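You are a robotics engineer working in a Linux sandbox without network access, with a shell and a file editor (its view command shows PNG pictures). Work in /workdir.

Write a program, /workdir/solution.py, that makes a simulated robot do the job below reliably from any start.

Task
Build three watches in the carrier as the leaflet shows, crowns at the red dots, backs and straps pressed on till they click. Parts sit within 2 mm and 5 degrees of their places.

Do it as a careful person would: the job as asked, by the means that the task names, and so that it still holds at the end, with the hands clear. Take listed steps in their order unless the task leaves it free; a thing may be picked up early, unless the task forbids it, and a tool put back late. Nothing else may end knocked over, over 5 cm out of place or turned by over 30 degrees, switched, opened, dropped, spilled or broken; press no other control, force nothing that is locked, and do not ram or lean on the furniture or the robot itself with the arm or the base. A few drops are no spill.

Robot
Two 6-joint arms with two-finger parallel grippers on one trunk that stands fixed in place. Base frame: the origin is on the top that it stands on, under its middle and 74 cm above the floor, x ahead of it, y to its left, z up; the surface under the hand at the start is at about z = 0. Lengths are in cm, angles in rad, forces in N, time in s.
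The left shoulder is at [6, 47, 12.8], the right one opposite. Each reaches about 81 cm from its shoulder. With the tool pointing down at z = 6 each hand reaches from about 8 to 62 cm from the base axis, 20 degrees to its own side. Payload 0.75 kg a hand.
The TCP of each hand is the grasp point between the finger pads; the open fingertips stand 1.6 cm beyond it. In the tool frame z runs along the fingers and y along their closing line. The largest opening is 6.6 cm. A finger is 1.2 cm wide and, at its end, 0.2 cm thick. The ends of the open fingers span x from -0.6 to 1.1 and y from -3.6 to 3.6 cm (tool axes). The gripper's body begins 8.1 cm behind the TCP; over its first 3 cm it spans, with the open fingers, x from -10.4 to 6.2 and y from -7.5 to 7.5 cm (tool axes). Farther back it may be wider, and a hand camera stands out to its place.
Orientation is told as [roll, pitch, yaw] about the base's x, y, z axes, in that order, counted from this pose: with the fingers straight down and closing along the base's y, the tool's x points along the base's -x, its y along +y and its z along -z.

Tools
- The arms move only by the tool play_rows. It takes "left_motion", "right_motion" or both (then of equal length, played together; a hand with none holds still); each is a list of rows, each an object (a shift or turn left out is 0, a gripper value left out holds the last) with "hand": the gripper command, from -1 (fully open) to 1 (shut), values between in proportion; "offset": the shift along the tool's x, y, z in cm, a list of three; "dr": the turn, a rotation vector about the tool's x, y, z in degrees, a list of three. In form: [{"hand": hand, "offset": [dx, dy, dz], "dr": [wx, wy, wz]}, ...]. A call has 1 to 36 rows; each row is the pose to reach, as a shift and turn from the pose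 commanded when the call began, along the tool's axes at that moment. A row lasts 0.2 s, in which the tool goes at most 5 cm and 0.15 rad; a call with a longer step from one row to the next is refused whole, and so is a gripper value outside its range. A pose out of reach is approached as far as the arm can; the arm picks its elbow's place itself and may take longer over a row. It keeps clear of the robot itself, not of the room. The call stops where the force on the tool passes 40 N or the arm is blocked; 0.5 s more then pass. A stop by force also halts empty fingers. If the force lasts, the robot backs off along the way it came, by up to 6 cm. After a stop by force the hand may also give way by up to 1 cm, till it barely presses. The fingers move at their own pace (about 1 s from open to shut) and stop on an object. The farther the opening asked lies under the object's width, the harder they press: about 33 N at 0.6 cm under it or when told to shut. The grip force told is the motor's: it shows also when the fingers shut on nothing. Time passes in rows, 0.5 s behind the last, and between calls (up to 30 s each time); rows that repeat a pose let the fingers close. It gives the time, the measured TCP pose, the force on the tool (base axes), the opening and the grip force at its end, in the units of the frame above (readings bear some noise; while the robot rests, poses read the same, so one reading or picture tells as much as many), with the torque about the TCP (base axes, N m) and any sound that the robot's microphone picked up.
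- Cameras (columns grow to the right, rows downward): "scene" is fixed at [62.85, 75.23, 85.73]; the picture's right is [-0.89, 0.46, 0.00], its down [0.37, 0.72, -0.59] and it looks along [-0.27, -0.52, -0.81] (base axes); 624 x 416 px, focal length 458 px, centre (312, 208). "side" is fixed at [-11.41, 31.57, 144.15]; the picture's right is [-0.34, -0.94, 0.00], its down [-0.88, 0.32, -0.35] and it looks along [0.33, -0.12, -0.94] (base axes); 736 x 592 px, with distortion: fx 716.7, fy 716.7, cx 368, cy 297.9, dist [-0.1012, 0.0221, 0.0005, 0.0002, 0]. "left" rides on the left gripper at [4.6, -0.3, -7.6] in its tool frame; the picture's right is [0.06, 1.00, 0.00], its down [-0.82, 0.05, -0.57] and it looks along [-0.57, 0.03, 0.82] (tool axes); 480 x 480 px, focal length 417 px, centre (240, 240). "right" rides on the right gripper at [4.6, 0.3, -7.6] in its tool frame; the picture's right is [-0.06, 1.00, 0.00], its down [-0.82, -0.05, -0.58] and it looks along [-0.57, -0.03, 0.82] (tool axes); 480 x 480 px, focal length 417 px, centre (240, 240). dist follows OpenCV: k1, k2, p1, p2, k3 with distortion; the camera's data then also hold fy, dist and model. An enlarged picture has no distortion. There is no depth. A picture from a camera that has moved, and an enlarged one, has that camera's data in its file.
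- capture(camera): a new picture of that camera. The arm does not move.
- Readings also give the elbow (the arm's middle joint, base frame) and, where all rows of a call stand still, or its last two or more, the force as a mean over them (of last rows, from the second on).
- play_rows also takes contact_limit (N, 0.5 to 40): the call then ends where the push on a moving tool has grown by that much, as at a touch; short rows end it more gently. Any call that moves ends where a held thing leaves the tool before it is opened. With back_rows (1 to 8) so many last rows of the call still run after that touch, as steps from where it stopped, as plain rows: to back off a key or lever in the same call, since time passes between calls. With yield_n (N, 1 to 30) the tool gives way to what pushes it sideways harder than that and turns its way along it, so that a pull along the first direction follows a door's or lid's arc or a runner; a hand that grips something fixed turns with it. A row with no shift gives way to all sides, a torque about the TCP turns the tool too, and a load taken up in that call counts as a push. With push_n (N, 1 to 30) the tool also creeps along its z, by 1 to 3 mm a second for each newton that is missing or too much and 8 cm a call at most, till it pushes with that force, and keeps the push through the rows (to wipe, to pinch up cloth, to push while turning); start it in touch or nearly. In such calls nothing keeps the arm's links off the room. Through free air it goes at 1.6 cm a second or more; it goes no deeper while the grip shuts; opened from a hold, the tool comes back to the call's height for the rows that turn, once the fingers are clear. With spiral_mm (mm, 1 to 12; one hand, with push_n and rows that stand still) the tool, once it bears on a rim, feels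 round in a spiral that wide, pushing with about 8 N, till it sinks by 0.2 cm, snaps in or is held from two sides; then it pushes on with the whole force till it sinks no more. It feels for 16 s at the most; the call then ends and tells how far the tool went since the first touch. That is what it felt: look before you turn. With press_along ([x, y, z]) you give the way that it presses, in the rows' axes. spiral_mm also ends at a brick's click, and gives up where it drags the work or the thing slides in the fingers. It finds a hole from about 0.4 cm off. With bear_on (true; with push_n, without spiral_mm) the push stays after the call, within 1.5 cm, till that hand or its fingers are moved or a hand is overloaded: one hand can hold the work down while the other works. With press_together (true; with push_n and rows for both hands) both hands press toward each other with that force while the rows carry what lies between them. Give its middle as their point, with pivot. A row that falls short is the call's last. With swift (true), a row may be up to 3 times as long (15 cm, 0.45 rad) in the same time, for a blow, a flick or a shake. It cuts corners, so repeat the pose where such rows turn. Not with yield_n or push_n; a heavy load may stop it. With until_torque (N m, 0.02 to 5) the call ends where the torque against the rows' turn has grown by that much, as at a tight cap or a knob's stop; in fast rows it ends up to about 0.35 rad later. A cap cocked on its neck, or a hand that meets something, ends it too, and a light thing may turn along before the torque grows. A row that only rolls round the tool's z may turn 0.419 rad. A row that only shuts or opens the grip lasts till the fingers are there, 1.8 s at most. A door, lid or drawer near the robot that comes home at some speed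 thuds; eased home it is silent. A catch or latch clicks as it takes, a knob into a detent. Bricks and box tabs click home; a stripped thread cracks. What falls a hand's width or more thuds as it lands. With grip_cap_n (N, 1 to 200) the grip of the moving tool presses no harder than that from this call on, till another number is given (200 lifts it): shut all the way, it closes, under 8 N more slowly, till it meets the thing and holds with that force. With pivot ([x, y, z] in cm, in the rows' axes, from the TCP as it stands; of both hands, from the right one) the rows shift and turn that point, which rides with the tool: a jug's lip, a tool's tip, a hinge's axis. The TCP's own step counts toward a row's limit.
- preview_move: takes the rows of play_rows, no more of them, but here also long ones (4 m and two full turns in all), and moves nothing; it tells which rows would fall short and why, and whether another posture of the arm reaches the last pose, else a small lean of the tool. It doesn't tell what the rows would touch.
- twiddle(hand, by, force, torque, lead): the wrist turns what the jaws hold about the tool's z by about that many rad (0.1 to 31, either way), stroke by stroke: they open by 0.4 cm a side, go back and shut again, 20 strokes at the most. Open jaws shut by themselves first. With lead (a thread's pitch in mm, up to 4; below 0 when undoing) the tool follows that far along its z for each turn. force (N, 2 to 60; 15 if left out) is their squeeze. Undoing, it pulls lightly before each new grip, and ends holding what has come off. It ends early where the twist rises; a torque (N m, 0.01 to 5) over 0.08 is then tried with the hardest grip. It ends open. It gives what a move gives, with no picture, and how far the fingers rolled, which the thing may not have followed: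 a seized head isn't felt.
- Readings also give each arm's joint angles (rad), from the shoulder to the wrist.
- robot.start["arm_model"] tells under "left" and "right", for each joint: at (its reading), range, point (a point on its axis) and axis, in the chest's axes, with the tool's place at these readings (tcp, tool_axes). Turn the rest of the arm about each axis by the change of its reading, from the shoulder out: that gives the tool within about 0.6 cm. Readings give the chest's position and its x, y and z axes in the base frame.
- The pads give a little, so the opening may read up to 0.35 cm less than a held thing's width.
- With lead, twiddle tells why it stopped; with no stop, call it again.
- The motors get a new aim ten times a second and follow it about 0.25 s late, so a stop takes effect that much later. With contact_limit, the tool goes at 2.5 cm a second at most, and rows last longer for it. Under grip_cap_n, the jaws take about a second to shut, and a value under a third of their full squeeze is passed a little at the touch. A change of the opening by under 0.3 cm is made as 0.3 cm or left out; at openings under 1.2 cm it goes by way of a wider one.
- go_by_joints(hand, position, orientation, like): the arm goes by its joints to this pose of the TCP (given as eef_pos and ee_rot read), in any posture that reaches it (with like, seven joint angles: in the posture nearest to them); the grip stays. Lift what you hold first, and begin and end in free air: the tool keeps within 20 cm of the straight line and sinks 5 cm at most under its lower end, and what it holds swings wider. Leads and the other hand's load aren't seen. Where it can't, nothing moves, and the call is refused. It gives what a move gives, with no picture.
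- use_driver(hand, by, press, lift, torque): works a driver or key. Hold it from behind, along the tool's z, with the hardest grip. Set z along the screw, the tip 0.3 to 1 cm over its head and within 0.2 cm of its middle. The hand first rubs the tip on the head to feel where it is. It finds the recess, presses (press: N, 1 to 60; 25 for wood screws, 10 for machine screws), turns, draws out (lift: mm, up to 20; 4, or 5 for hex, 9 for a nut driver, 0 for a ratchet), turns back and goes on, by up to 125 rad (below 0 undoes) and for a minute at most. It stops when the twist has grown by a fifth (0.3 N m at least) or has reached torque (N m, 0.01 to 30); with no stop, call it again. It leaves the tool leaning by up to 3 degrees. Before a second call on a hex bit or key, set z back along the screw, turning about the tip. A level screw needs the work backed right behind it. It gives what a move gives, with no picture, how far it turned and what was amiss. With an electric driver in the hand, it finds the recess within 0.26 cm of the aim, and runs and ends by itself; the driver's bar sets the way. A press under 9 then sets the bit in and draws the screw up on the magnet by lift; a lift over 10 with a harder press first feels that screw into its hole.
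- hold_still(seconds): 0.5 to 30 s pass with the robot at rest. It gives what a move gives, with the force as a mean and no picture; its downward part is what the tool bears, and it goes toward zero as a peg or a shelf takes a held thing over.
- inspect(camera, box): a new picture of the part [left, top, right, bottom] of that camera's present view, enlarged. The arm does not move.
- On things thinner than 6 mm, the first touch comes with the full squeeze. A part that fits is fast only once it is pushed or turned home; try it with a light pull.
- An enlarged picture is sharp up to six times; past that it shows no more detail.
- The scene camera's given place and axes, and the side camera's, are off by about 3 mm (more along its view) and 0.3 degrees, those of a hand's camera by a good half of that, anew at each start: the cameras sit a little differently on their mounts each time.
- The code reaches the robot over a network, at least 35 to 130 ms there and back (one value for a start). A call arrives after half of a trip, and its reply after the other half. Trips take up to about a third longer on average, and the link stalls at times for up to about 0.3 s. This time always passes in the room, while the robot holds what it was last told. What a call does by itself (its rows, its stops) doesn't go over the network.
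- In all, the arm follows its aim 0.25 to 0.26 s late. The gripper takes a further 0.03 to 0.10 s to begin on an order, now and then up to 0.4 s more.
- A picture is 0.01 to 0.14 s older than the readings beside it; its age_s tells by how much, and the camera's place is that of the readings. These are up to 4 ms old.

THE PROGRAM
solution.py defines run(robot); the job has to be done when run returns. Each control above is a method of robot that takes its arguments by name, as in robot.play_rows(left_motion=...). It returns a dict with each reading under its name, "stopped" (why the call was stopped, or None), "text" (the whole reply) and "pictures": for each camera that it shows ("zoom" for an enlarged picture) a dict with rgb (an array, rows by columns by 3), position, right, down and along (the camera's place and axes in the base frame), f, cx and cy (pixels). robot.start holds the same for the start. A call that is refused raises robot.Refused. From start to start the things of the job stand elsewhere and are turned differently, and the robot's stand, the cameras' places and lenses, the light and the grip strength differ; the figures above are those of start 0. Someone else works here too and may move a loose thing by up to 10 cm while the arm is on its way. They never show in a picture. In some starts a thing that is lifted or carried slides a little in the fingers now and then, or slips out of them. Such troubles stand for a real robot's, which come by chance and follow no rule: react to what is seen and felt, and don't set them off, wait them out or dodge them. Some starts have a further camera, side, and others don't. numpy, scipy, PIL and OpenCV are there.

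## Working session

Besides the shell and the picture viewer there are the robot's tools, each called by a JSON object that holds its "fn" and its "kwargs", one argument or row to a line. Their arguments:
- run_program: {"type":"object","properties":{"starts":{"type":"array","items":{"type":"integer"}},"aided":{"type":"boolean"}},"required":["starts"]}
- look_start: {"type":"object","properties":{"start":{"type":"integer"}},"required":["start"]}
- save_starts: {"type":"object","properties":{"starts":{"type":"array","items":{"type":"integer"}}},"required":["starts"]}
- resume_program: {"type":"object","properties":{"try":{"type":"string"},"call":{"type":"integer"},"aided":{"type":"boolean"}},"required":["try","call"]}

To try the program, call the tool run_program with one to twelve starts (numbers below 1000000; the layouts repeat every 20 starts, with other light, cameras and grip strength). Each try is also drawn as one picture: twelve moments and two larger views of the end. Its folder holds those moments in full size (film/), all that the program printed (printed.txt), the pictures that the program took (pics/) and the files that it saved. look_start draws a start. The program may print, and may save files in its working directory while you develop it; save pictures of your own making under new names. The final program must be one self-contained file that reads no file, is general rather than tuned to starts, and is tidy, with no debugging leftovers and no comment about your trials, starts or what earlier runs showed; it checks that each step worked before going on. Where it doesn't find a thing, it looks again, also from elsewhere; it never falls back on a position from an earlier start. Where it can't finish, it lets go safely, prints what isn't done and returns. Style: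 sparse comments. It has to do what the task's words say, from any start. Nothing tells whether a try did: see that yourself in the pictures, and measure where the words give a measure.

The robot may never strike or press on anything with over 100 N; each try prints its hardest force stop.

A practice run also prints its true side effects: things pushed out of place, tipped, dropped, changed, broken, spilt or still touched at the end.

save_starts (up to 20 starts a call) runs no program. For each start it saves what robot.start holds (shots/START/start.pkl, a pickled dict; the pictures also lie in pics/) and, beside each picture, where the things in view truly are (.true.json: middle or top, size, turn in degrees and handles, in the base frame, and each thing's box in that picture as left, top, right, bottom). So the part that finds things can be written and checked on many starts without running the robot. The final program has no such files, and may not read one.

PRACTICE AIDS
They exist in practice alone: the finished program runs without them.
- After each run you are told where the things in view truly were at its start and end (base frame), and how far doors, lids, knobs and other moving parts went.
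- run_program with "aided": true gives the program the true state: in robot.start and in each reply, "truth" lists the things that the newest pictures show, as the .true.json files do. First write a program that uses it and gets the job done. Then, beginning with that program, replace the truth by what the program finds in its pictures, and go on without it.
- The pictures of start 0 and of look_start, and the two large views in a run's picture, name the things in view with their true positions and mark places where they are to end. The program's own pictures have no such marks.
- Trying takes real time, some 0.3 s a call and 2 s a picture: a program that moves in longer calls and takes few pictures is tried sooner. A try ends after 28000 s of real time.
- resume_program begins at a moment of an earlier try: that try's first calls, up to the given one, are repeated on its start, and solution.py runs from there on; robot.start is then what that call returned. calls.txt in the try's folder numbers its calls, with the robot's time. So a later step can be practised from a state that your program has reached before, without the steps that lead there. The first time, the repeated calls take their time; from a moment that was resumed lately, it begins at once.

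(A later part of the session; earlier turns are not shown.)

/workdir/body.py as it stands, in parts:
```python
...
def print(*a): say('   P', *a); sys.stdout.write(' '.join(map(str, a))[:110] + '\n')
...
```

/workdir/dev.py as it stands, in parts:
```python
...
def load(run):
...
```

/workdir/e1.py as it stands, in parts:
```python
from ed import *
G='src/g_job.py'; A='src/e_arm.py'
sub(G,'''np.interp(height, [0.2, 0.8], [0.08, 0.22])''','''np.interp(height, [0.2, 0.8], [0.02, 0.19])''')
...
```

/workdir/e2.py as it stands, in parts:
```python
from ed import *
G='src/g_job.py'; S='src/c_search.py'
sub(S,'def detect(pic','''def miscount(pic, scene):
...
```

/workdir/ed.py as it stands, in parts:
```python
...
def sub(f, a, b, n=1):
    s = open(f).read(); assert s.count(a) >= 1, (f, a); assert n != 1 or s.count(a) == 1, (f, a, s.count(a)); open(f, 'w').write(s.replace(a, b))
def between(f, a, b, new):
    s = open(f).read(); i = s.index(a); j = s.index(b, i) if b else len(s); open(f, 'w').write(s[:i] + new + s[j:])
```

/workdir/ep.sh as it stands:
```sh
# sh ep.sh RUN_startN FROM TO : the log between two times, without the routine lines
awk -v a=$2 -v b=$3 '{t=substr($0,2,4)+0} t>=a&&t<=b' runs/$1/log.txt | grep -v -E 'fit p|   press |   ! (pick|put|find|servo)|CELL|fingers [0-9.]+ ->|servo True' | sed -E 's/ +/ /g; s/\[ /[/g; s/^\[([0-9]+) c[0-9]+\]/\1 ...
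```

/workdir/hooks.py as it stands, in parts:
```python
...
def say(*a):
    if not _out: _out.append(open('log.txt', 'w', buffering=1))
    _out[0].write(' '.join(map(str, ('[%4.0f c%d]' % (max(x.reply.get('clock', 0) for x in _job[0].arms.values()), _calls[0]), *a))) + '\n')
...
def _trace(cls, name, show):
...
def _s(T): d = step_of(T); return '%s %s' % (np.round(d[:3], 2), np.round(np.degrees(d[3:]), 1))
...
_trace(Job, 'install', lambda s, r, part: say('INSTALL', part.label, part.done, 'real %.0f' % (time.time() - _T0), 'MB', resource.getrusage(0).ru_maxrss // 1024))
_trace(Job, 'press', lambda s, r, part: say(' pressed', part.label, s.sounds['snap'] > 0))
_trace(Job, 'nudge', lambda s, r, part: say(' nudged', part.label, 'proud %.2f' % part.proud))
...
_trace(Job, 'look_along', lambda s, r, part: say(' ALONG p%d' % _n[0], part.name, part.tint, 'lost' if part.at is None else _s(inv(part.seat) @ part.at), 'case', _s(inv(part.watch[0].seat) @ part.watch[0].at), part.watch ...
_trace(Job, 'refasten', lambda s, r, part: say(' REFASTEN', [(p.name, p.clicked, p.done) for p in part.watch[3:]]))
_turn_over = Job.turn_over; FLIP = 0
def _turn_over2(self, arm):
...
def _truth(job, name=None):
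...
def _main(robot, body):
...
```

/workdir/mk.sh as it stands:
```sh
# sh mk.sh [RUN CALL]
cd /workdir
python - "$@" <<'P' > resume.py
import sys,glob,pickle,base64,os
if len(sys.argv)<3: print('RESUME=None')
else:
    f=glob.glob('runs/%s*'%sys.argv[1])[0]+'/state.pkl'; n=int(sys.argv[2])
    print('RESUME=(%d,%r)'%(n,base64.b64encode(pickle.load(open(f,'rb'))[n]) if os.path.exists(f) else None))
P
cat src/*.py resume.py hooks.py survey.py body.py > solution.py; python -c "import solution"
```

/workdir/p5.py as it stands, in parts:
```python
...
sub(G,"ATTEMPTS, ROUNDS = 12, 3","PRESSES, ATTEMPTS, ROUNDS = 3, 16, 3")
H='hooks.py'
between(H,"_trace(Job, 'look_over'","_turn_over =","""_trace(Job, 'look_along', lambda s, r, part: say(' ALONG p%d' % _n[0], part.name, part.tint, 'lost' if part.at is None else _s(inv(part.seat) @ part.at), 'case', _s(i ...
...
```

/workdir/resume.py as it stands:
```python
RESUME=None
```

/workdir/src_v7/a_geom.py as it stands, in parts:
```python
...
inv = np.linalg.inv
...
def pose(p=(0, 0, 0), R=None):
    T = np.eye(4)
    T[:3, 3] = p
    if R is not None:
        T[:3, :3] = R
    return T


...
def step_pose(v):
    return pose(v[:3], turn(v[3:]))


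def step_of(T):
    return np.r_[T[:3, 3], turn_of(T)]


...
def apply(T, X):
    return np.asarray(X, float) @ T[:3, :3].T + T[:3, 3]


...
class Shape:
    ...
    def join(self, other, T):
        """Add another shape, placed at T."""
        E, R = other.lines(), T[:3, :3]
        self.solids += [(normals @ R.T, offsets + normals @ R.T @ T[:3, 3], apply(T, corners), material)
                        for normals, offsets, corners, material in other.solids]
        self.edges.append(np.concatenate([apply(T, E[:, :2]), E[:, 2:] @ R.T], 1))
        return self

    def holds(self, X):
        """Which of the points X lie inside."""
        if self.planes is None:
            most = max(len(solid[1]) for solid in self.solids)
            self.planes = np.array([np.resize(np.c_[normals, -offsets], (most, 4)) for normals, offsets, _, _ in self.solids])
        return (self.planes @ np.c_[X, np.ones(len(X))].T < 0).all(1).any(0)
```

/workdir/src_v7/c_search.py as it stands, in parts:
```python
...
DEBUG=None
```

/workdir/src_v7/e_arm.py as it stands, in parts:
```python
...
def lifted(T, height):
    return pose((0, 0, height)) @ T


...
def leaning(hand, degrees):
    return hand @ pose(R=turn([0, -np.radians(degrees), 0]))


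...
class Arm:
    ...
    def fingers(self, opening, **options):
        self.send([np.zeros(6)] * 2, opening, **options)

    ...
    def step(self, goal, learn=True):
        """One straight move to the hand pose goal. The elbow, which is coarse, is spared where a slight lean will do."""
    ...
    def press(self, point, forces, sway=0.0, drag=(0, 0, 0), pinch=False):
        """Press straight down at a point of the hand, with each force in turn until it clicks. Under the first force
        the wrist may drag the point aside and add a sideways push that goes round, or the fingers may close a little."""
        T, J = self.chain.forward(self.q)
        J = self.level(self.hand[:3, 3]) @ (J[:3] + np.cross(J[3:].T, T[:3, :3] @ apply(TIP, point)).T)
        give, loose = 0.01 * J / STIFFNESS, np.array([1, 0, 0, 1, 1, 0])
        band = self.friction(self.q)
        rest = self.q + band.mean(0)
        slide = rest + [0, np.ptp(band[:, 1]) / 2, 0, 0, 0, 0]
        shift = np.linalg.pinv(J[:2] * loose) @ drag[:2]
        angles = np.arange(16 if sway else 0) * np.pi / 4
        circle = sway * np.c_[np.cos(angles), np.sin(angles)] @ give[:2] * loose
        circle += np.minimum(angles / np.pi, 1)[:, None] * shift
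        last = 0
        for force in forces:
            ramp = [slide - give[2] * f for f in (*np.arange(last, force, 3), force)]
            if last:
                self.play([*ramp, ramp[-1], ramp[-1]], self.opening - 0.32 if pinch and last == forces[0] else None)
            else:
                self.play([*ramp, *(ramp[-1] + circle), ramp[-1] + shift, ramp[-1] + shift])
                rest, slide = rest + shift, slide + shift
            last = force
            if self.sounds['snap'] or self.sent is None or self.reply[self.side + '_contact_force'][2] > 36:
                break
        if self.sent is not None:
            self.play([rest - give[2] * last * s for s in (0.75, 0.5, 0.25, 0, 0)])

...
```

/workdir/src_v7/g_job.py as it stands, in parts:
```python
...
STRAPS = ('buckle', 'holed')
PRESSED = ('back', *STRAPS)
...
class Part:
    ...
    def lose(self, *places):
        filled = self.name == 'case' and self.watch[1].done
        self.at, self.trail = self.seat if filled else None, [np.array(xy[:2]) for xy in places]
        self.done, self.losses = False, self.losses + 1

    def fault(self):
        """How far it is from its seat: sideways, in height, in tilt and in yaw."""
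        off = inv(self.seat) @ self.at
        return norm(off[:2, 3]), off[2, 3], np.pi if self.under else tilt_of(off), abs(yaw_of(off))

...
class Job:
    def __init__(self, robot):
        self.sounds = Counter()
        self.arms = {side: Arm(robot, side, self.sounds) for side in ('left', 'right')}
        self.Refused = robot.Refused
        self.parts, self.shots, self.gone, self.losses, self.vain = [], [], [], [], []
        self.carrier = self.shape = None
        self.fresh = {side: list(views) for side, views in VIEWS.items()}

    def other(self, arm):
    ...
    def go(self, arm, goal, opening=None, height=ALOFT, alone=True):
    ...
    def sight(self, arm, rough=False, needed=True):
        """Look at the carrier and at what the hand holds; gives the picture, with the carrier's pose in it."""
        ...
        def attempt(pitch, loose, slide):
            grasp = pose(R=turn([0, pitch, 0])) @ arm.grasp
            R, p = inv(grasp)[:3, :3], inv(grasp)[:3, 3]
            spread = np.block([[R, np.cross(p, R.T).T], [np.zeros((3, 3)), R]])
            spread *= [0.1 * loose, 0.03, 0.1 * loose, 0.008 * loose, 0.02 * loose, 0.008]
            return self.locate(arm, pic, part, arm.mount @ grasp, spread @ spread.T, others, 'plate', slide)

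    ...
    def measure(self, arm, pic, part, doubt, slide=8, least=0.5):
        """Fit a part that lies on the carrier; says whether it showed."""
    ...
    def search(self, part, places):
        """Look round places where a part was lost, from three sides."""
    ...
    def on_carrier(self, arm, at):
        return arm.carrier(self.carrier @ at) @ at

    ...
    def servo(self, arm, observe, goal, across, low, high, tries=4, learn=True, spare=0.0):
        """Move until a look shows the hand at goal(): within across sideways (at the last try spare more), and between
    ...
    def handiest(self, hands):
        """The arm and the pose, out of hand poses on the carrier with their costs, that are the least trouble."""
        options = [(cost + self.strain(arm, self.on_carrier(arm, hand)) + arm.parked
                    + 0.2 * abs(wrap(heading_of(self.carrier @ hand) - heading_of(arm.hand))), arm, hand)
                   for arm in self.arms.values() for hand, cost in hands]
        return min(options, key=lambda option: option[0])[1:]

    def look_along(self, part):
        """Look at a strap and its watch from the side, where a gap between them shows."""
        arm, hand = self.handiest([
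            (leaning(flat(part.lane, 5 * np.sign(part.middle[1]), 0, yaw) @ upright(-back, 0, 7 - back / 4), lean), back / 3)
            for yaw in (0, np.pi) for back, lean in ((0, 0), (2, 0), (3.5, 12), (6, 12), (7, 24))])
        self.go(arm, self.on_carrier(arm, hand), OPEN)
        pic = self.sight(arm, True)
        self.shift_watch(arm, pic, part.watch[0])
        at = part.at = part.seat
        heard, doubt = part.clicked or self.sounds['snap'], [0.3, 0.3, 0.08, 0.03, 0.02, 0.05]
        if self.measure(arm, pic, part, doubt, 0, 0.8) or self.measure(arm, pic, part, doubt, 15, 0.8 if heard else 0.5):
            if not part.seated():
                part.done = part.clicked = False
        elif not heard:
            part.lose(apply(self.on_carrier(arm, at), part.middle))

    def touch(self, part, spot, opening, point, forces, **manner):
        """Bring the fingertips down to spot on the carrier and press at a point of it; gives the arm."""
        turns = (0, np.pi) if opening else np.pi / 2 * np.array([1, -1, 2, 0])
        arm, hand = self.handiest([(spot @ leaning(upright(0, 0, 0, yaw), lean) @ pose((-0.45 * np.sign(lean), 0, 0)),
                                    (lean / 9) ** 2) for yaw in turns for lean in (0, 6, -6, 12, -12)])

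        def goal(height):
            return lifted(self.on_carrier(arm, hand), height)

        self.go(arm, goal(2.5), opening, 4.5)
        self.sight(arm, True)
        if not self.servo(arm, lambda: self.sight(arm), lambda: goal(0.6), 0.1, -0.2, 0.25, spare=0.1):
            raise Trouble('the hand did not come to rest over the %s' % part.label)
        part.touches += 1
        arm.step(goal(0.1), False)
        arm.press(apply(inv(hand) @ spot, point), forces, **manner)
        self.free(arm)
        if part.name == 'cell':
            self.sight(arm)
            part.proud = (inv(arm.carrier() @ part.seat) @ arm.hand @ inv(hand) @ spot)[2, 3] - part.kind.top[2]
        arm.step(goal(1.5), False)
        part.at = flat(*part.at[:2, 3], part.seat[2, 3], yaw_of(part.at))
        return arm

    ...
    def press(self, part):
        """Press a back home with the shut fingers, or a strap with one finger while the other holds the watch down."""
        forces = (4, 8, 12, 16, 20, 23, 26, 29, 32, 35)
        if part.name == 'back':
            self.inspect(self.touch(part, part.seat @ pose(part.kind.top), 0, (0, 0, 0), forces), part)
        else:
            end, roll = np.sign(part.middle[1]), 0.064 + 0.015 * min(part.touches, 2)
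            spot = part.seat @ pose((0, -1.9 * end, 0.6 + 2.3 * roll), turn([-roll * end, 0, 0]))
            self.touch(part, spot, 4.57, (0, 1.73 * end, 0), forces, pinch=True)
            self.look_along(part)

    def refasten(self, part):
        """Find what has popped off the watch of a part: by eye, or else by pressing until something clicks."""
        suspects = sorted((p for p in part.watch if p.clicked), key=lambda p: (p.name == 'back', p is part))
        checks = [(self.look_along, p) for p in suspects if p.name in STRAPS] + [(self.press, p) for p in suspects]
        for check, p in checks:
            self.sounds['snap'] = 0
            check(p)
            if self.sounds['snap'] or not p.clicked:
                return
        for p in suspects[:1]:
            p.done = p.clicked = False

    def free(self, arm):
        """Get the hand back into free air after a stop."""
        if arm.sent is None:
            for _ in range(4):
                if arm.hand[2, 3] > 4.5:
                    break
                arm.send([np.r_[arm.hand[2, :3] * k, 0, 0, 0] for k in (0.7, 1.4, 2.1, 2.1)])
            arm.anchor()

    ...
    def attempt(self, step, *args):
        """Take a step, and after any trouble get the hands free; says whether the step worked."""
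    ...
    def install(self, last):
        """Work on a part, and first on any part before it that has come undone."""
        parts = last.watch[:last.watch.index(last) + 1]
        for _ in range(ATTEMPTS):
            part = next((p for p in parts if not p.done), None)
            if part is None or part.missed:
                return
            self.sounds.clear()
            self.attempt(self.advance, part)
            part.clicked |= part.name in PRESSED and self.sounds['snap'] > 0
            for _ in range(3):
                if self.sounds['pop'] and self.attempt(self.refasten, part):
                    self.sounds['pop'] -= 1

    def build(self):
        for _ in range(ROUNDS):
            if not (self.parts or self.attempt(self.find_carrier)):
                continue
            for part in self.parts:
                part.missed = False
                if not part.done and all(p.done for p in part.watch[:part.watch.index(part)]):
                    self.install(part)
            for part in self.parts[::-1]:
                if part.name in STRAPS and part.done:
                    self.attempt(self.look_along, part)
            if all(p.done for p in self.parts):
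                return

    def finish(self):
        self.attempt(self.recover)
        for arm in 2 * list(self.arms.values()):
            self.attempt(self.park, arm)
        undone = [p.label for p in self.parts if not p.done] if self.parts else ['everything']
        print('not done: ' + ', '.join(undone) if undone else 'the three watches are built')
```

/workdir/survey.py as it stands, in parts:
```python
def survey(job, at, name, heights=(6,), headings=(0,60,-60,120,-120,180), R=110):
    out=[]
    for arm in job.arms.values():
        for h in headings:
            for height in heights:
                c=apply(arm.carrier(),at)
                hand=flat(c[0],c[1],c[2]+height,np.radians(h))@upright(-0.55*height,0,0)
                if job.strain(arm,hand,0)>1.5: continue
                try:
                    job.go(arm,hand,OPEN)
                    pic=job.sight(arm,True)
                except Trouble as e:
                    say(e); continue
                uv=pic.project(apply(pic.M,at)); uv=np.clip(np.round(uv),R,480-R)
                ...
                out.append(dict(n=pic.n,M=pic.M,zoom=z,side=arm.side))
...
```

```bash
cd /workdir; grep -n "INSTALL" runs/051_start116/log.txt | cut -c1-80 | sed -n 10,22p; grep -B12 -A6 "heard:.*pop" runs/051_start116/log.txt | grep -v "fit p.*carrier" | sed -E 's/ +/ /g' | cut -c1-135;  grep -B5 -A3 "heard:.*pop" runs/050_start104/log.txt | grep -v "fit p.*carrier" | sed -E 's/ +/ /g' | cut -c1-135
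```

```text
560:[ 712 c522] INSTALL back of the pink watch True real 906 MB 172
632:[ 806 c584] INSTALL back of the black watch True real 1028 MB 172
673:[ 865 c626] INSTALL back of the white watch True real 1104 MB 172
719:[ 930 c668] INSTALL buckle strap of the pink watch True real 1195 MB 176
792:[1025 c728] INSTALL buckle strap of the black watch True real 1293 MB 176
834:[1085 c766] INSTALL buckle strap of the white watch True real 1354 MB 176
878:[1145 c805] INSTALL holed strap of the pink watch True real 1421 MB 176
2003:[2302 c1413] INSTALL holed strap of the black watch False real 2525 MB 204
2058:[2407 c1486] INSTALL holed strap of the white watch True real 2621 MB 212
2821:[3263 c1918] INSTALL buckle strap of the black watch False real 3400 MB 242
4016:[4497 c2569] INSTALL buckle strap of the black watch False real 4534 MB 289
[1232 c860] fit p303 holed share 0.64 n 98 err 0.48 moved [-0. -0. -0.15] [-1.1 -0.2 -0.2]
[1232 c860] seen p303 holed [ 0. 0.08 -0.03] [-1.7 -0.1 -0.1] True
[1232 c860] put seat
[1239 c864] servo True p305 [-0.05 -0.03 0. ] [ 0.4 -0.1 -0.2] r 49
[1242 c866] press [-0.4, 0.9, 7.6] [35.28 7.81 2.65 91.53]
[1244 c867] press [4.3, -4.5, 13.8] [35.34 7.83 2.62 91.65]
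[1245 c868] press [-0.9, 2.5, 13.7] [35.33 7.83 2.62 91.65]
[1247 c869] press [6.3, -6.2, 23.1] [35.33 7.83 2.59 91.65]
[1248 c870] press [6.1, -5.7, 24.4] [35.32 7.83 2.57 91.65]
[1250 c871] EVENT ['heard: snap, pop']
[1250 c871] press [7.9, -8.2, 27.8] [35.29 7.85 2.52 91.7 ]
[1251 c872] EVENT ['heard: snap']
[1251 c872] press [-2.7, 4.3, -2.8] [35.2 7.95 2.6 91.72]
[1256 c875] fit p306 watch share 0.63 n 26 err 0.53 moved [-0.03 -0.01 0. ] [ 0. -0. -0.2]
[2282 c1618] servo True p549 [-0.09 0.03 -0.08] [-0.1 0.6 0.5] r 48
[2285 c1620] press [-4.7, -6.7, 4.4] [ 35.02 -8.28 3.01 -95.57]
[2286 c1621] press [4.2, 4.4, 14.9] [ 35.01 -8.27 2.99 -95.57]
[2288 c1622] press [-1.1, -1.8, 16.3] [ 35.01 -8.27 2.98 -95.62]
[2289 c1623] press [3.1, 2.4, 20.3] [ 35.01 -8.28 2.97 -95.62]
[2291 c1624] EVENT ['heard: pop']
[2291 c1624] press [8.5, 9.1, 28.2] [ 35. -8.28 2.92 -95.55]
[2292 c1625] press [7.5, 5.7, 29.9] [ 35. -8.29 2.91 -95.44]
[2294 c1626] press [8.0, 8.8, 33.9] [ 34.99 -8.3 2.9 -95.45]
```

```bash
cd /workdir; cat runs/0[345]*/log.txt 2>/dev/null | grep -o "heard: [^']*" | sort | uniq -c | sort -rn | head -12; python - <<'E'
import glob,re,collections,numpy as np
d=collections.defaultdict(list)
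for f in glob.glob('runs/05[01]_*/log.txt')+glob.glob('runs/047_*/log.txt'):
    ls=open(f).read().split('\n'); fast=set()
    for i,l in enumerate(ls[:-1]):
        m=re.search(r'ALONG p\d+ (\w+) (\w+) \[(.*?)\] \[(.*?)\]',l); n=re.search(r'pressed (\w+) strap of the (\w+) watch (\w+)',ls[i+1])
        if m and n:
            v=[float(x) for x in (m[3]+' '+m[4]).split()]; k=m.group(1,2)
            if n[3]=='True': fast.add(k)
            if abs(v[1])<.25 and abs(v[0])<.2: d[m[1],'snap' if n[3]=='True' else 'was' if k in fast else 'no'].append((v[1]*(1 if m[1]=='holed' else -1),v[2]))
for k in sorted(d):
    v=np.array(d[k]); print(k,len(v),'out',np.round(np.percentile(v[:,0],[0,10,50,90,100]),2),'z',np.round(np.percentile(v[:,1],[0,10,50,90,100]),2))
E
echo; for d in runs/051_*; do echo -n "$(grep -c 'pressed.*strap.*True' $d/log.txt)/$(grep -c 'pressed.*strap' $d/log.txt) "; done
```

```text
    341 heard: snap
      5 heard: snap, pop
      4 heard: thud
      3 heard: pop
('buckle', 'no') 5 out [0.09 0.11 0.14 0.19 0.19] z [-0.04 -0.02  0.01  0.03  0.03]
('buckle', 'snap') 57 out [-0.09 -0.08 -0.03  0.02  0.07] z [-0.09 -0.07 -0.04 -0.02  0.02]
('buckle', 'was') 10 out [-0.06 -0.06  0.    0.08  0.13] z [-0.07 -0.07 -0.04 -0.03 -0.02]
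('holed', 'no') 2 out [-0.19 -0.16 -0.06  0.05  0.08] z [-0.02 -0.02  0.    0.02  0.02]
('holed', 'snap') 52 out [-0.06 -0.01  0.03  0.06  0.09] z [-0.09 -0.04 -0.01  0.01  0.02]
('holed', 'was') 19 out [0.03 0.04 0.06 0.1  0.14] z [-0.09 -0.09 -0.08  0.    0.02]

6/6 6/6 4/8 6/6 6/6 6/6 6/19 6/6 6/7 6/6 
```

```bash
cd /workdir; W=125 sh ep.sh 051_start116 1250 1720 | grep -v "strays\|pair " | head -60
```

```text
1250 EVENT ['heard: snap, pop']
1251 EVENT ['heard: snap']
1256 ALONG p306 holed black [-0.01 0.03 -0.02] [-0.3 -0.3 0.1] case [-0.06 -0.05 -0. ] [-0. -0. -0.3] True
1256 pressed holed strap black True
1259 ALONG p307 buckle black [-0.01 0.05 -0.1 ] [3.1 -0.5 -3.2] case [-0.06 -0.05 -0. ] [-0. -0. -0.3] True
1262 ALONG p308 holed black [0. 0.03 -0.02] [-0.3 -0.3 0.2] case [-0.06 -0.05 -0. ] [-0. -0. -0.3] True
1286 ALONG p311 buckle black [0.03 -0.13 -0.06] [1.6 -0.5 -2.6] case [-0.06 -0.05 -0. ] [-0. -0. -0.3] True
1286 pressed buckle strap black False
1308 EVENT stopped in row 3 (left hand): the force on the tool passed its limit at 43 N (the readings []
1316 ALONG p314 holed black [-0. 0.03 -0.02] [-0.3 -0.2 0.2] case [-0.06 -0.05 -0. ] [-0. -0. -0.3] True
1316 pressed holed strap black False
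1343 seen p318 back [-0.01 -0.03 -0.01] [0.1 -2.5 -0.4] True
1343 pressed back black False
1343 REFASTEN [('back', True, True), ('buckle', False, False), ('holed', True, False)]
1359 seen p321 case [-0.07 -0.01 -0.06] [-0.4 -0.2 -0. ] True
1359 nudged case black proud inf
1380 EVENT stopped in row 3 (left hand): the force on the tool passed its limit at 40 N (the readings []
1388 ALONG p324 buckle black [-0.03 -0.76 -0.04] [0.1 -0.7 -2.9] case [-0.04 -0.02 -0. ] [-0. -0. -0.3] True
1388 pressed buckle strap black False
1404 picked buckle strap black left heading 90 lean 0 opening 2.14 8.1 [0.06 -0. -0.07] [0. 0.2 -0. ]
1417 seen p331 buckle [0.09 0.01 0.16] [0.2 0.2 -0.4] True
1417 put seat
1445 seen p334 case [-0.09 0.66 0.03] [0.1 -0.4 1.7] False
1445 ALONG p334 buckle black [0.04 -0.01 -0.02] [0.6 -0. -2.5] case [-0.09 0.66 0.03] [0.1 -0.4 1.7] False
1445 pressed buckle strap black False
1463 picked buckle strap black left heading 90 lean 0 opening 2.14 8.2 [-0.01 -0. -0.09] [-0. 0.4 -0. ]
1473 servo False p342 [0.2 -0.11 0.52] [-0.4 -0.6 0.3] r 49
1480 servo False p346 [0.06 -0.1 0.94] [-2.4 -5.7 0.7] r 49
1488 servo False p350 [0.04 -0.08 0.98] [-1.7 -6.4 0.3] r 49
1496 servo False p354 [0.13 -0.06 0.54] [-0. -1.1 -0. ] r 49
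1496 P the buckle strap black did not go down into its place
1500 P the carrier is not where it was
1515 P the case black is not where it was put
1531 EXAMINED p359 buckle none
1538 EXAMINED p361 buckle none
1552 EXAMINED p363 buckle none
1567 EXAMINED p366 buckle none
1581 EXAMINED p368 buckle none
1594 EXAMINED p370 buckle none
1609 EXAMINED p373 buckle none
1616 EXAMINED p375 buckle none
1658 EXAMINED p381 buckle none
1674 EXAMINED p384 buckle none
1695 EXAMINED p388 buckle none
```

```bash
cd /workdir; sed -n '760,792p' runs/051_start116/log.txt | grep -v "fit p.*carrier" | sed -E 's/ +/ /g' | cut -c1-125 | tail -16; echo; awk '{t=substr($0,2,4)+0} t>=1200&&t<=1290' runs/051_start116/log.txt | grep -E "fit p.*(watch|buckle|holed)|press |EVENT|picked|seen" | sed -E 's/ +/ /g' | cut -c1-125; grep "ALONG.*buckle pink" runs/051_start112/log.txt | head -2; grep -A3 "heard: snap, pop" runs/0[34]*/log.txt | grep EVENT | cut -c1-100
```

```text
[1002 c714] seen p257 buckle [0.07 0.01 0.15] [ 1.6 0.3 -3.2] True
[1002 c714] put seat
[1010 c718] servo True p259 [-0.05 -0.01 -0.01] [0.7 0.2 0.1] r 48
[1013 c720] press [-2.3, 4.6, 5.6] [34.31 7.84 2.67 91.91]
[1014 c721] press [-1.3, 2.8, 10.6] [34.2 7.86 2.64 92.01]
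[1016 c722] press [-1.7, 2.0, 16.8] [34.19 7.87 2.62 92.01]
[1018 c723] press [2.8, -5.1, 23.8] [34.19 7.87 2.6 92.01]
[1019 c724] EVENT ['heard: snap']
[1019 c724] press [2.7, -5.0, 28.1] [34.21 7.87 2.54 92.13]
[1021 c725] press [-4.0, 5.0, -2.4] [34.18 7.93 2.63 92.06]
[1025 c728] fit p260 watch share 0.72 n 38 err 0.44 moved [ 0.06 -0.02 -0. ] [-0. -0. -0.2]
[1025 c728] fit p260 buckle share 0.40 n 55 err 0.70 moved [-0.12 -0. 0.01] [-0.3 0.1 1.2]
[1025 c728] fit p260 buckle share 0.82 n 109 err 0.52 moved [-0.02 -0.27 -0.06] [ 1.5 -0.6 -3. ]
[1025 c728] ALONG p260 buckle black [-0.02 -0.27 -0.06] [ 1.5 -0.6 -3. ] case [-0.01 -0.03 -0. ] [-0. -0. -0.3] True
[1025 c728] pressed buckle strap of the black watch True
[1025 c728] INSTALL buckle strap of the black watch True real 1293 MB 176

[1200 c835] fit p295 holed share 0.89 n 252 err 0.68 moved [-0.01 -0. -0. ] [-0.1 -0. 0.1]
[1202 c837] fit p296 holed share 0.89 n 254 err 0.70 moved [-0.01 0. -0. ] [-0. -0. -0.]
[1204 c839] fit p297 holed share 0.87 n 244 err 0.62 moved [ 0.03 0.01 -0. ] [-0. -0. 0.]
[1207 c841] picked holed strap of the black watch left heading 90 lean 6 opening 2.14 7.9 [-0.14 -0. -0.01] [ 0. -0. 0.]
[1211 c843] fit p298 holed share 0.79 n 168 err 0.70 moved [0. 0.02 0.02] [-0.4 0. 0.1]
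[1215 c847] fit p299 holed share 0.70 n 138 err 0.47 moved [ 0.02 0.07 -0.09] [0.6 0. 0.1]
[1215 c847] fit p299 holed share 0.72 n 142 err 0.41 moved [ 0.02 0.15 -0.16] [0.7 0.4 0.1]
[1215 c847] fit p299 holed share 0.71 n 156 err 0.57 moved [0.01 0.86 0.1 ] [4. 0.1 0.1]
[1215 c847] fit p299 holed share 0.71 n 137 err 0.46 moved [ 0.01 -0.2 -0.14] [-4.4 0.4 0. ]
[1215 c847] fit p299 holed share 0.54 n 95 err 0.50 moved [-0.02 0.49 0.36] [ 4.7 -1.4 -0.9]
[1215 c847] fit p299 holed share 0.30 n 65 err 0.68 moved [-0.02 0.14 0.36] [ 2.6 1.4 -0.6]
[1215 c847] fit p299 holed share 0.51 n 48 err 0.40 moved [-0.01 -0.21 0.5 ] [ 2.4 -0.3 -0.2]
[1215 c847] fit p299 holed share 0.33 n 68 err 0.70 moved [-0.08 0.04 0.13] [ 0.1 6.1 -3.4]
[1221 c851] fit p300 holed share 0.77 n 154 err 0.50 moved [ 0.01 0.05 -0.07] [0.2 0. 0.1]
[1224 c854] fit p301 holed share 0.71 n 146 err 0.44 moved [ 0. 0.02 -0.03] [0.1 0. 0. ]
[1224 c854] fit p301 holed share 0.71 n 149 err 0.44 moved [ 0. 0.03 -0.04] [0.2 0.2 0. ]
[1224 c854] fit p301 holed share 0.70 n 163 err 0.51 moved [0.02 0.79 0.18] [3.5 0.5 0.3]
[1224 c854] fit p301 holed share 0.61 n 132 err 0.57 moved [-0.02 0.33 -0.16] [-3.7 -0.2 -0.3]
[1224 c854] fit p301 holed share 0.44 n 66 err 0.59 moved [-0.02 -0.17 -0.22] [6.2 2.3 1.3]
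[1224 c854] fit p301 holed share 0.32 n 72 err 0.78 moved [-0.02 0.34 0.17] [ 1.8 2. -0.7]
[1224 c854] fit p301 holed share 0.58 n 37 err 0.17 moved [0. 0.33 0.25] [-0.6 -0.1 -0. ]
[1224 c854] fit p301 holed share 0.23 n 48 err 0.75 moved [-0.04 0.02 0.32] [-2.1 3. -1.8]
[1227 c856] fit p302 holed share 0.78 n 147 err 0.51 moved [-0.01 0. 0.02] [-0.8 0. -0. ]
[1232 c860] fit p303 watch share 0.89 n 46 err 0.54 moved [-0.02 -0.01 -0. ] [ 0. -0. 0.2]
[1232 c860] fit p303 holed share 0.64 n 98 err 0.48 moved [-0. -0. -0.15] [-1.1 -0.2 -0.2]
[1232 c860] seen p303 holed [ 0. 0.08 -0.03] [-1.7 -0.1 -0.1] True
[1242 c866] press [-0.4, 0.9, 7.6] [35.28 7.81 2.65 91.53]
[1244 c867] press [4.3, -4.5, 13.8] [35.34 7.83 2.62 91.65]
[1245 c868] press [-0.9, 2.5, 13.7] [35.33 7.83 2.62 91.65]
[1247 c869] press [6.3, -6.2, 23.1] [35.33 7.83 2.59 91.65]
[1248 c870] press [6.1, -5.7, 24.4] [35.32 7.83 2.57 91.65]
[1250 c871] EVENT ['heard: snap, pop']
[1250 c871] press [7.9, -8.2, 27.8] [35.29 7.85 2.52 91.7 ]
[1251 c872] EVENT ['heard: snap']
[1251 c872] press [-2.7, 4.3, -2.8] [35.2 7.95 2.6 91.72]
[1256 c875] fit p306 watch share 0.63 n 26 err 0.53 moved [-0.03 -0.01 0. ] [ 0. -0. -0.2]
[1256 c875] fit p306 holed share 0.95 n 194 err 0.37 moved [-0.01 0.03 -0.02] [-0.3 -0.3 0.1]
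[1259 c877] fit p307 watch share 0.66 n 23 err 0.59 moved [ 0.02 -0.07 -0. ] [ 0. -0. 0.3]
[1259 c877] fit p307 watch share 0.50 n 13 err 0.28 moved [ 0.02 -0.06 -0.01] [-0.3 -0.1 0.4]
[1259 c877] fit p307 buckle share 0.46 n 60 err 0.80 moved [-0.03 0. 0.01] [-0.7 0.1 -0.5]
[1259 c877] fit p307 buckle share 0.94 n 118 err 0.49 moved [-0.01 0.05 -0.1 ] [ 3.1 -0.5 -3.2]
[1262 c879] fit p308 watch share 0.57 n 18 err 0.56 moved [ 0.01 -0.02 -0. ] [ 0. -0. -0.1]
[1262 c879] fit p308 watch share 0.55 n 16 err 0.54 moved [-0.01 -0.03 -0.01] [ 0.4 -0.3 -0.6]
[1262 c879] fit p308 holed share 0.94 n 192 err 0.34 moved [ 0. 0.03 -0.02] [-0.3 -0.3 0.2]
[1270 c885] press [-0.5, 1.2, 9.9] [34.18 7.81 2.62 91.8 ]
[1272 c886] press [-3.4, 4.6, 11.2] [34.11 7.82 2.6 91.74]
[1274 c887] press [-0.5, -0.8, 17.6] [34.1 7.82 2.58 91.8 ]
[1275 c888] press [4.1, -5.1, 24.7] [34.1 7.82 2.58 91.86]
[1277 c889] press [-1.0, 0.7, 25.4] [34.09 7.83 2.57 91.91]
[1278 c890] press [0.7, -1.9, 31.4] [34.08 7.83 2.57 91.91]
[1279 c891] press [2.8, -5.5, 35.4] [34.08 7.83 2.56 91.91]
[1281 c892] press [2.9, -4.4, 40.0] [34.07 7.83 2.56 91.91]
[1282 c893] press [-3.0, 4.3, -1.2] [34.11 7.86 2.64 92.03]
[1286 c896] fit p311 watch share 0.60 n 22 err 0.48 moved [ 0.01 0.05 -0. ] [-0. -0. 0.3]
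[1286 c896] fit p311 watch share 0.53 n 16 err 0.53 moved [ 0.03 0.09 -0.02] [-1. -0.6 0.8]
[1286 c896] fit p311 buckle share 0.82 n 106 err 0.42 moved [ 0.03 -0.13 -0.06] [ 1.6 -0.5 -2.6]
[ 824 c570]  ALONG p222 buckle pink [-0.03 -0.02 -0.07] [ 1.5 -0.4  0.4] case [0.02 0.05 0.  ] [-0. -0.  0.] True
[1068 c711]  ALONG p265 buckle pink [-0.   -0.08 -0.04] [ 0.6 -0.2  1.3] case [ 0.02 -0.01  0.  ] [-0.  -0.   0.1] True
runs/042_start47/log.txt:[1043 c764]    EVENT  ['heard: snap, pop']
runs/042_start47/log.txt-[1044 c765]    EVENT  ['heard: snap']
runs/044_start65/log.txt:[1862 c1210]    EVENT  ['heard: snap, pop']
runs/045_start85/log.txt:[1582 c1125]    EVENT  ['heard: snap, pop']
```

```bash
cd /workdir; for r in 044_start65 045_start85; do grep -B3 -A60 "heard: snap, pop" runs/$r/log.txt | grep -E "EVENT|press|ALONG|REFAST|INSTALL|seen" | sed -E 's/ +/ /g' | cut -c1-120 | head -14; echo; done; grep -h -B1 "heard: pop" runs/0[345]*/log.txt | cut -c1-90; grep -l "heard: pop" runs/0[345]*/log.txt;  grep -A12 "heard: pop" runs/050_start104/log.txt | grep -E "EVENT|press|ALONG|REFAST|INSTALL|seen" | sed -E 's/ +/ /g' | cut -c1-120
```

```text
[1857 c1207] press [-5.3, -7.9, 12.3] [30.76 -8.67 2.62 89.95]
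[1859 c1208] press [0.9, 2.9, 20.2] [30.75 -8.67 2.61 90.08]
[1860 c1209] press [3.6, 4.2, 27.0] [30.77 -8.66 2.59 90.2 ]
[1862 c1210] EVENT ['heard: snap, pop']
[1862 c1210] press [0.8, 2.3, 29.7] [30.64 -8.67 2.54 90.15]
[1864 c1211] press [-1.6, -0.5, 2.7] [30.65 -8.62 2.6 90.14]
[1868 c1214] seen p378 holed [-0.01 -0.11 -0.04] [-0.2 -0.3 0.1] True
[1868 c1214] pressed holed strap of the pink watch True
[1868 c1214] INSTALL holed strap of the pink watch True real 2079 MB 229
[1888 c1226] EVENT HARNESS drop []

[1577 c1122] press [1.8, -1.1, 18.4] [ 30.42 8.01 2.33 -92.71]
[1579 c1123] press [5.3, -7.3, 23.1] [ 30.47 8.01 2.3 -92.71]
[1580 c1124] press [2.8, -1.5, 26.2] [ 30.45 8.11 2.28 -92.88]
[1582 c1125] EVENT ['heard: snap, pop']
[1582 c1125] press [3.6, -2.1, 31.9] [ 30.47 8.14 2.23 -92.71]
[1583 c1126] press [1.8, -1.7, -1.1] [ 30.4 8.1 2.31 -92.59]
[1586 c1129] seen p423 holed [-0.04 -0.19 -0.04] [-0.2 0. -0.1] True
[1586 c1129] pressed holed strap of the black watch True
[1586 c1129] INSTALL holed strap of the black watch True real 1625 MB 199
[1624 c1154] seen p431 holed [-0.01 -0.06 0.19] [-1.1 -0.1 0. ] True
[1636 c1161] press [3.1, 5.1, 10.9] [ 30.86 -0.68 2.53 -90.71]
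[1637 c1162] press [5.7, 10.9, 16.2] [ 30.86 -0.69 2.51 -90.71]
[1639 c1163] EVENT ['heard: snap']
[1639 c1163] press [3.1, 2.8, 19.2] [ 30.85 -0.7 2.48 -90.71]

[3803 c2747]    press [8.9, 9.4, 26.4] [ 35.44  -5.24   2.27 -93.54]
[3804 c2748]    EVENT  ['heard: pop']
--
[3022 c2090]    press [-1.5, 4.4, 20.7] [ 35.43   7.57   2.41 -94.85]
[3024 c2091]    EVENT  ['heard: pop']
--
[2289 c1623]    press [3.1, 2.4, 20.3] [ 35.01  -8.28   2.97 -95.62]
[2291 c1624]    EVENT  ['heard: pop']
runs/044_start68/log.txt
runs/044_start70/log.txt
runs/050_start104/log.txt
[2291 c1624] EVENT ['heard: pop']
[2291 c1624] press [8.5, 9.1, 28.2] [ 35. -8.28 2.92 -95.55]
[2292 c1625] press [7.5, 5.7, 29.9] [ 35. -8.29 2.91 -95.44]
[2294 c1626] press [8.0, 8.8, 33.9] [ 34.99 -8.3 2.9 -95.45]
[2295 c1627] EVENT stopped in row 4 (right hand): the force on the tool passed its limit at 40 N (the reading []
[2295 c1627] press [5.1, 4.7, 5.8] [ 35.03 -8.28 2.98 -95.42]
[2303 c1633] ALONG p550 holed pink [ 0.02 0.1 -0.08] [-0.3 0.8 0.8] case [ 0.06 -0.07 -0. ] [ 0. 0. -0.2] True
[2303 c1633] pressed holed strap of the pink watch False
```

```bash
cd /workdir; grep -c "heard:.*snap" runs/051_start116/log.txt; python - <<'E'
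import glob,re,collections,numpy as np
R=[]
for f in sorted(glob.glob('runs/051_*/log.txt')):
    ls=open(f).read().split('\n'); pre=None; got={}
    for i,l in enumerate(ls[:-1]):
        m=re.search(r'seen p\d+ (buckle|holed) \[(.*?)\] \[(.*?)\] True',l)
        if m: pre=[float(x) for x in (m[2]+' '+m[3]).split()]; sv=[x for x in ls[:i] if 'servo' in x][-1]; sv=[float(x) for x in ' '.join(re.findall(r'\[([^\]c]*)\]',sv)).split()]
        m=re.search(r'ALONG p\d+ (\w+) (\w+) \[(.*?)\] \[(.*?)\] case \[(.*?)\] \[(.*?)\]',l)
        if m:
            v=[float(x) for x in ' '.join(m.group(3,4,5,6)).split()]; k=m.group(1,2); L=6 if m[1]=='holed' else -4.6
            mid=lambda x,yaw:x-L*np.radians(yaw)
            if 'pressed' in ls[i+1] and 'True' in ls[i+1]: got[k]=[f[-11:-8],k,sv[5],pre[5],v[5],mid(pre[0],pre[5]),mid(v[0],v[5])]
            elif k in got: got[k][7:]=[v[5],mid(v[0],v[5]),mid(v[0]+v[6],v[5]+v[11])]
    R+=[g for g in got.values() if len(g)>7]
A=np.array([r[2:] for r in R]); print('servo yaw, pre, post, midpre, midpost, final yaw, mid rel, mid abs'); print(np.round(A.std(0),2)); print(np.round(np.corrcoef(A.T)[6],2))
for r in R:
    if max(abs(r[-1]),abs(r[-2]))>.13: print(r[0],r[1],np.round(r[2:],2))
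E
```

```text
10
servo yaw, pre, post, midpre, midpost, final yaw, mid rel, mid abs
[0.23 0.79 0.79 0.06 0.07 0.89 0.07 0.08]
[-0.03  0.23  0.1   0.44  0.59  0.24  1.    0.78]
110 ('buckle', 'white') [0.2  1.1  1.2  0.06 0.1  1.3  0.09 0.17]
112 ('buckle', 'pink') [ 0.1   0.    0.4  -0.01  0.    1.4   0.11  0.16]
115 ('buckle', 'black') [-0.2  -1.7  -1.3  -0.16 -0.12 -1.5  -0.14 -0.21]
115 ('buckle', 'white') [ 0.1  -3.2  -2.5  -0.22 -0.19 -2.5  -0.18 -0.15]
116 ('holed', 'white') [-0.1   0.2   0.6   0.03 -0.05 -1.3   0.2   0.07]
118 ('holed', 'pink') [ 0.   -0.1  -2.    0.    0.21 -2.2   0.22  0.25]
```

```bash
cd /workdir; cat > e3.py <<'E'
from ed import *
G='src/g_job.py'; A='src/e_arm.py'
sub(A,"if self.sounds['snap'] or self.sent is None or","if self.sounds or self.sent is None or")
sub(G,"        self.carrier = self.shape = None\n        self.fresh","        self.carrier = self.shape = None\n        self.popped = 0\n        self.fresh")
between(G,"        heard, doubt = part.clicked","    def touch(self","""        if part.clicked and not self.popped:
            return
        doubt = [0.3, 0.3, 0.08, 0.03, 0.02, 0.05]
        shown = self.measure(arm, pic, part, doubt, 0, 0.8) or self.measure(arm, pic, part, doubt, 15)
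        if part.clicked and not (shown and part.fault()[0] < 0.35):
            part.done = part.clicked = False
            self.popped -= 1
        if not shown:
            part.lose(apply(self.on_carrier(arm, at), part.middle))

""")
sub(G,"""pinch=True)
            self.look_along(part)
""","""pinch=True)
            self.tally(part)
            self.look_along(part)
""")
between(G,"    def refasten(self","    def free(self",'''    def tally(self, part):
        """Book what was heard: the first click is that of the part, and any further one makes up for a pop."""
        clicks, pops = self.sounds.pop('snap', 0), self.sounds.pop('pop', 0)
        if clicks and part.name in PRESSED and not part.clicked:
            part.clicked, clicks = True, clicks - 1
        self.popped = max(0, self.popped + pops - clicks)

    def refasten(self, watch):
        """Press the straps of a watch in turn until the one that has popped off clicks again or shows."""
        for part in 2 * watch[:3:-1]:
            if self.popped and part.clicked:
                self.attempt(self.press, part)
                self.tally(part)
        self.popped = 0

    def straighten(self, part):
        """Check that a strap lies in line with its case and its nest; else bring it there by closing the fingers on it."""
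        nest = pose((part.lane, 0, 0)) @ part.base.kind.seat @ part.kind.seat
        line = nest @ step_pose(step_of(inv(nest) @ part.seat) * [0.5, 0, 0, 0, 0, 0.5])
        arm, hand = self.handiest([(line @ leaning(hold.hand, lean), hold.cost + (lean / 19) ** 2)
                                   for hold in part.holds[2:4] for lean in hold.leans])

        def goal(height):
            return lifted(self.on_carrier(arm, hand), height)

        self.go(arm, goal(3.0), 4.0, 4.5)
        for left in range(4)[::-1]:
            shown = self.measure(arm, self.sight(arm, True), part, [0.1, 0.1, 0.04, 0.015, 0.01, 0.05])
            if DEBUG is None: say(' STRAIGHT p%d' % _n[0], part.name, part.tint, shown, _s(inv(line) @ part.at), 'mid %.2f %.2f %.2f' % tuple(apply(inv(T) @ part.at, part.middle)[0] for T in (line, nest, part.seat)), arm.side)
            if not (left and shown and abs(apply(inv(line) @ part.at, part.middle)[0]) > 0.09):
                break
            self.servo(arm, lambda: self.sight(arm), lambda: goal(0.8), 0.08, -0.2, 0.25)
            if self.servo(arm, lambda: self.sight(arm), lambda: goal(0.05), 0.1, -0.15, 0.12, 3, False):
                arm.fingers(0, grip_cap_n=6)
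                arm.fingers(4.0)
                part.at = line
            arm.step(goal(3.0), False)

''')
between(G,"            self.sounds.clear()\n","    def build(self","""            self.attempt(self.advance, part)
            self.tally(part)
            self.refasten(part.watch)

""")
sub(G,"""                    self.attempt(self.look_along, part)
""","""                    self.attempt(self.look_along, part)
                    if part.watch[0].done:
                        self.attempt(self.straighten, part)
                    self.tally(part)
                    self.refasten(part.watch)
""")
H='hooks.py'
sub(H,"say(' pressed', part.label, s.sounds['snap'] > 0)","say(' pressed', part.label, part.clicked or s.sounds['snap'] > 0, 'popped', s.popped)")
sub(H,"_trace(Job, 'refasten', lambda s, r, part: say(' REFASTEN', [(p.name, p.clicked, p.done) for p in part.watch[3:]]))\n","")
E
python e3.py; cat > body_end.py <<'E'
VERBOSE=True; SHOTS=60; TRUTH=True
def print(*a): say('   P', *a); sys.stdout.write(' '.join(map(str, a))[:110] + '\n')
def body(job):
    for k in range(2):
        for part in job.parts[::-1]:
            if part.name in STRAPS and part.done:
                job.attempt(job.look_along, part); job.attempt(job.straighten, part); job.tally(part)
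        say('  TRUTH', '; '.join(_truth(job, 'holed') + _truth(job, 'buckle') + _truth(job, 'case')))
    job.finish()
def run(robot): _main(robot, body)
E
cp body_end.py body.py; for r in 115 118; do grep INSTALL runs/051_start$r/log.txt | tail -1; python -c "
import pickle; print(sorted(pickle.load(open('runs/051_start$r/state.pkl','rb')))[-2:])"; done; tail -2 runs/051_start115/calls.txt | cut -c1-100; grep -n "def holds\|def take\|def listen" src/*.py
```

```text
[1474 c1080] INSTALL holed strap of the white watch True real 1806 MB 183
[1042, 1080]
[1331 c911] INSTALL holed strap of the white watch True real 1657 MB 187
[875, 911]
1092 1492.5 s capture
1093 1498.0 s play_rows
src/a_geom.py:141:    def holds(self, X):
src/e_arm.py:42:    def listen(self, reply):
src/e_arm.py:47:    def take(self, reply):
```

```bash
cd /workdir; sh mk.sh 051_start118 911
```

```text
(no output)
```

{"fn": "resume_program", "kwargs": {
  "try": "051_start118",
  "call": 911,
  "aided": true
}}

```text
start 118: the program ran to its end; ended at 1575 s after 136 calls; force stops 2, the hardest at 42 N; side effects: none; picture: runs/052_start118/film.png
truly, at the start (base frame, cm): black watch case middle [13.1, 31.1, 0.5], turned -150.0 degrees; framed main board middle [45.3, 36.3, 1.5], turned -97.0 degrees; silver watch cell middle [37.7, 37.2, 1.5], turned -97.0 degrees; white watch case middle [57.4, 37.3, 0.5], turned 138.0 degrees; framed main board middle [44.4, 28.9, 1.5], turned -97.0 degrees; silver watch cell middle [36.8, 29.8, 1.5], turned -97.0 degrees; pink watch case middle [16.5, 10.6, 0.5], turned -52.0 degrees; framed main board middle [43.5, 21.4, 1.5], turned -97.0 degrees; silver watch cell middle [35.9, 22.3, 1.5], turned -97.0 degrees; black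 back cover middle [25.7, -37.2, 1.6], turned -110.0 degrees; black buckle strap middle [37.4, -40.8, 1.4], turned -110.0 degrees; black holed strap middle [37.0, -45.6, 1.3], turned -110.0 degrees; white back cover middle [30.9, -23.1, 1.6], turned -110.0 degrees; white buckle strap middle [43.7, -23.6, 1.4], turned -110.0 degrees; white holed strap middle [43.4, -28.4, 1.3], turned -110.0 degrees; pink back cover middle [28.3, -30.1, 1.6], turned -110.0 degrees
truly, at the end (base frame, cm): black watch case middle [35.0, 7.9, 1.9], turned -90.0 degrees; white watch case middle [35.0, -0.2, 1.9], turned -90.0 degrees; pink watch case middle [35.0, -8.1, 1.9], turned -90.0 degrees; black back cover middle [35.0, 8.1, 2.6], turned -90.0 degrees; black buckle strap middle [28.0, 8.0, 2.2], turned -89.0 degrees; black holed strap middle [43.2, 8.1, 2.1], turned -90.0 degrees; white back cover middle [35.0, 0.0, 2.6], turned -90.0 degrees; white buckle strap middle [28.1, 0.1, 2.2], turned -91.0 degrees; white holed strap middle [43.3, -0.1, 2.1], turned -90.0 degrees; pink back cover middle [35.0, -8.0, 2.6], turned -90.0 degrees; pink buckle strap middle [28.1, -8.0, 2.2], turned -89.0 degrees; pink holed strap middle [43.3, -8.2, 2.1], turned -92.0 degrees; strap rest middle [36.2, -33.1, 0.7], turned -110.0 degrees; board rest middle [40.6, 29.3, 0.7], turned -97.0 degrees
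the carrier is not where it was
the three watches are built
real 1360.4451336860657
```

```bash
cd /workdir; d=$(ls -d runs/052*); grep -E "STRAIGHT|servo|fingers|EVENT|TRUTH|!|Trace" $d/log.txt | sed -E 's/ +/ /g' | cut -c1-150 | head -70
```

```text
[1358 c923] STRAIGHT p4 holed black True [ 0.05 -0.07 0.02] [-0. 0.1 0.5] mid -0.00 -0.04 0.04 left
[1375 c928] STRAIGHT p6 holed pink True [-0.15 -0.17 0.04] [ 0.6 -0.1 -2.9] mid 0.14 0.14 0.14 right
[1383 c935] servo True p8 [-0.03 -0.02 -0.13] [0.7 0.2 0.4] r 53
[1385 c937] servo True p9 [-0.05 0.01 0.05] [ 0.2 -0.2 0. ] r 53
[1387 c938] fingers 0.00 -> 2.16 4.8 [42.32 -7.88 2.09 -0.99]
[1389 c939] fingers 4.00 -> 3.95 0.1 [42.3 -7.85 2.09 -0.99]
[1391 c941] STRAIGHT p10 holed pink True [-0.1 -0.09 -0. ] [ 0.4 -0. -0.6] mid -0.04 -0.04 -0.04 right
[1402 c945] STRAIGHT p12 buckle white True [0.02 0.03 0.01] [-0.1 -0. -0.8] mid -0.05 -0.06 -0.04 right
[1418 c950] STRAIGHT p14 buckle black True [-0.01 0.01 -0.01] [ 0.5 -0. 0.9] mid 0.06 0.03 0.09 left
[1434 c955] STRAIGHT p16 buckle pink True [ 0.02 0.08 -0. ] [0.2 0. 1.6] mid 0.14 0.19 0.10 right
[1444 c963] servo True p18 [ 0.01 -0.02 -0.02] [0.4 0.1 0.1] r 45
[1446 c965] servo True p19 [-0.04 -0.08 0.01] [-0.3 -0.1 0.4] r 45
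[1448 c966] fingers 0.00 -> 2.16 7.5 [28.45 -8. 2.06 0.17]
[1449 c967] fingers 4.00 -> 4.06 0.0 [28.45 -8. 2.07 0.17]
[1451 c969] STRAIGHT p20 buckle pink True [ 0.02 0.09 -0.01] [0.3 0. 0.5] mid 0.06 0.11 0.02 right
[1451 c981] TRUTH black [43.2, 8.1, 2.1] y-90.0 t0; white [43.3, -0.1, 2.1] y-90.0 t0; pink [43.3, -8.2, 2.1] y-92.0 t0; black [28.0, 8.0, 2.2] y-89.0
[1464 c985] STRAIGHT p22 holed white True [ 0.03 -0.38 0.02] [ 0.4 -0.1 -0.1] mid 0.05 0.08 0.02 right
[1481 c990] STRAIGHT p24 holed black True [ 0. -0.09 0.01] [0.1 0. 0.4] mid -0.04 -0.06 -0.01 left
[1498 c995] STRAIGHT p26 holed pink True [-0.02 0.15 0.04] [-0.5 -0. -2. ] mid 0.18 0.17 0.19 right
[1505 c1002] servo True p28 [-0.02 -0.01 -0.13] [ 0.2 -0.8 -0.1] r 53
[1510 c1008] servo True p31 [ 0.04 0.08 -0.15] [ 0.4 -0.3 -0.1] r 54
[1512 c1009] fingers 0.00 -> 2.16 5.4 [42.4 -7.92 1.89 -0.9 ]
[1513 c1010] fingers 4.00 -> 3.95 0.0 [42.42 -7.92 1.9 -0.9 ]
[1515 c1012] STRAIGHT p32 holed pink True [-0.14 -0.11 0.01] [ 0.4 -0.1 -1.3] mid -0.00 -0.01 0.00 right
[1527 c1016] STRAIGHT p34 buckle white True [-0. 0.02 0.01] [-0.2 -0. -0.9] mid -0.08 -0.06 -0.09 right
[1543 c1021] STRAIGHT p36 buckle black True [-0.02 0.02 -0.01] [ 0.5 -0. 1. ] mid 0.05 0.03 0.08 left
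[1559 c1026] STRAIGHT p38 buckle pink True [ 0.01 0.08 -0.01] [0.4 0. 1.6] mid 0.14 0.20 0.09 right
[1562 c1028] servo True p39 [ 0.02 -0.01 0.09] [0.5 0.2 0.2] r 45
[1563 c1030] servo True p40 [-0.04 -0.03 -0.06] [-1.1 -0.5 0.2] r 45
[1566 c1031] fingers 0.00 -> 2.16 7.4 [28.39 -7.94 1.98 -0.52]
[1567 c1032] fingers 4.00 -> 4.06 0.0 [28.4 -7.94 2. -0.41]
[1569 c1034] STRAIGHT p41 buckle pink True [-0.02 0.09 -0.01] [0.2 0. 0.2] mid -0.00 0.05 -0.06 right
[1569 c1046] TRUTH black [43.2, 8.1, 2.1] y-90.0 t0; white [43.3, -0.1, 2.1] y-90.0 t0; pink [43.3, -8.2, 2.1] y-92.0 t0; black [28.0, 8.0, 2.2] y-89.
```

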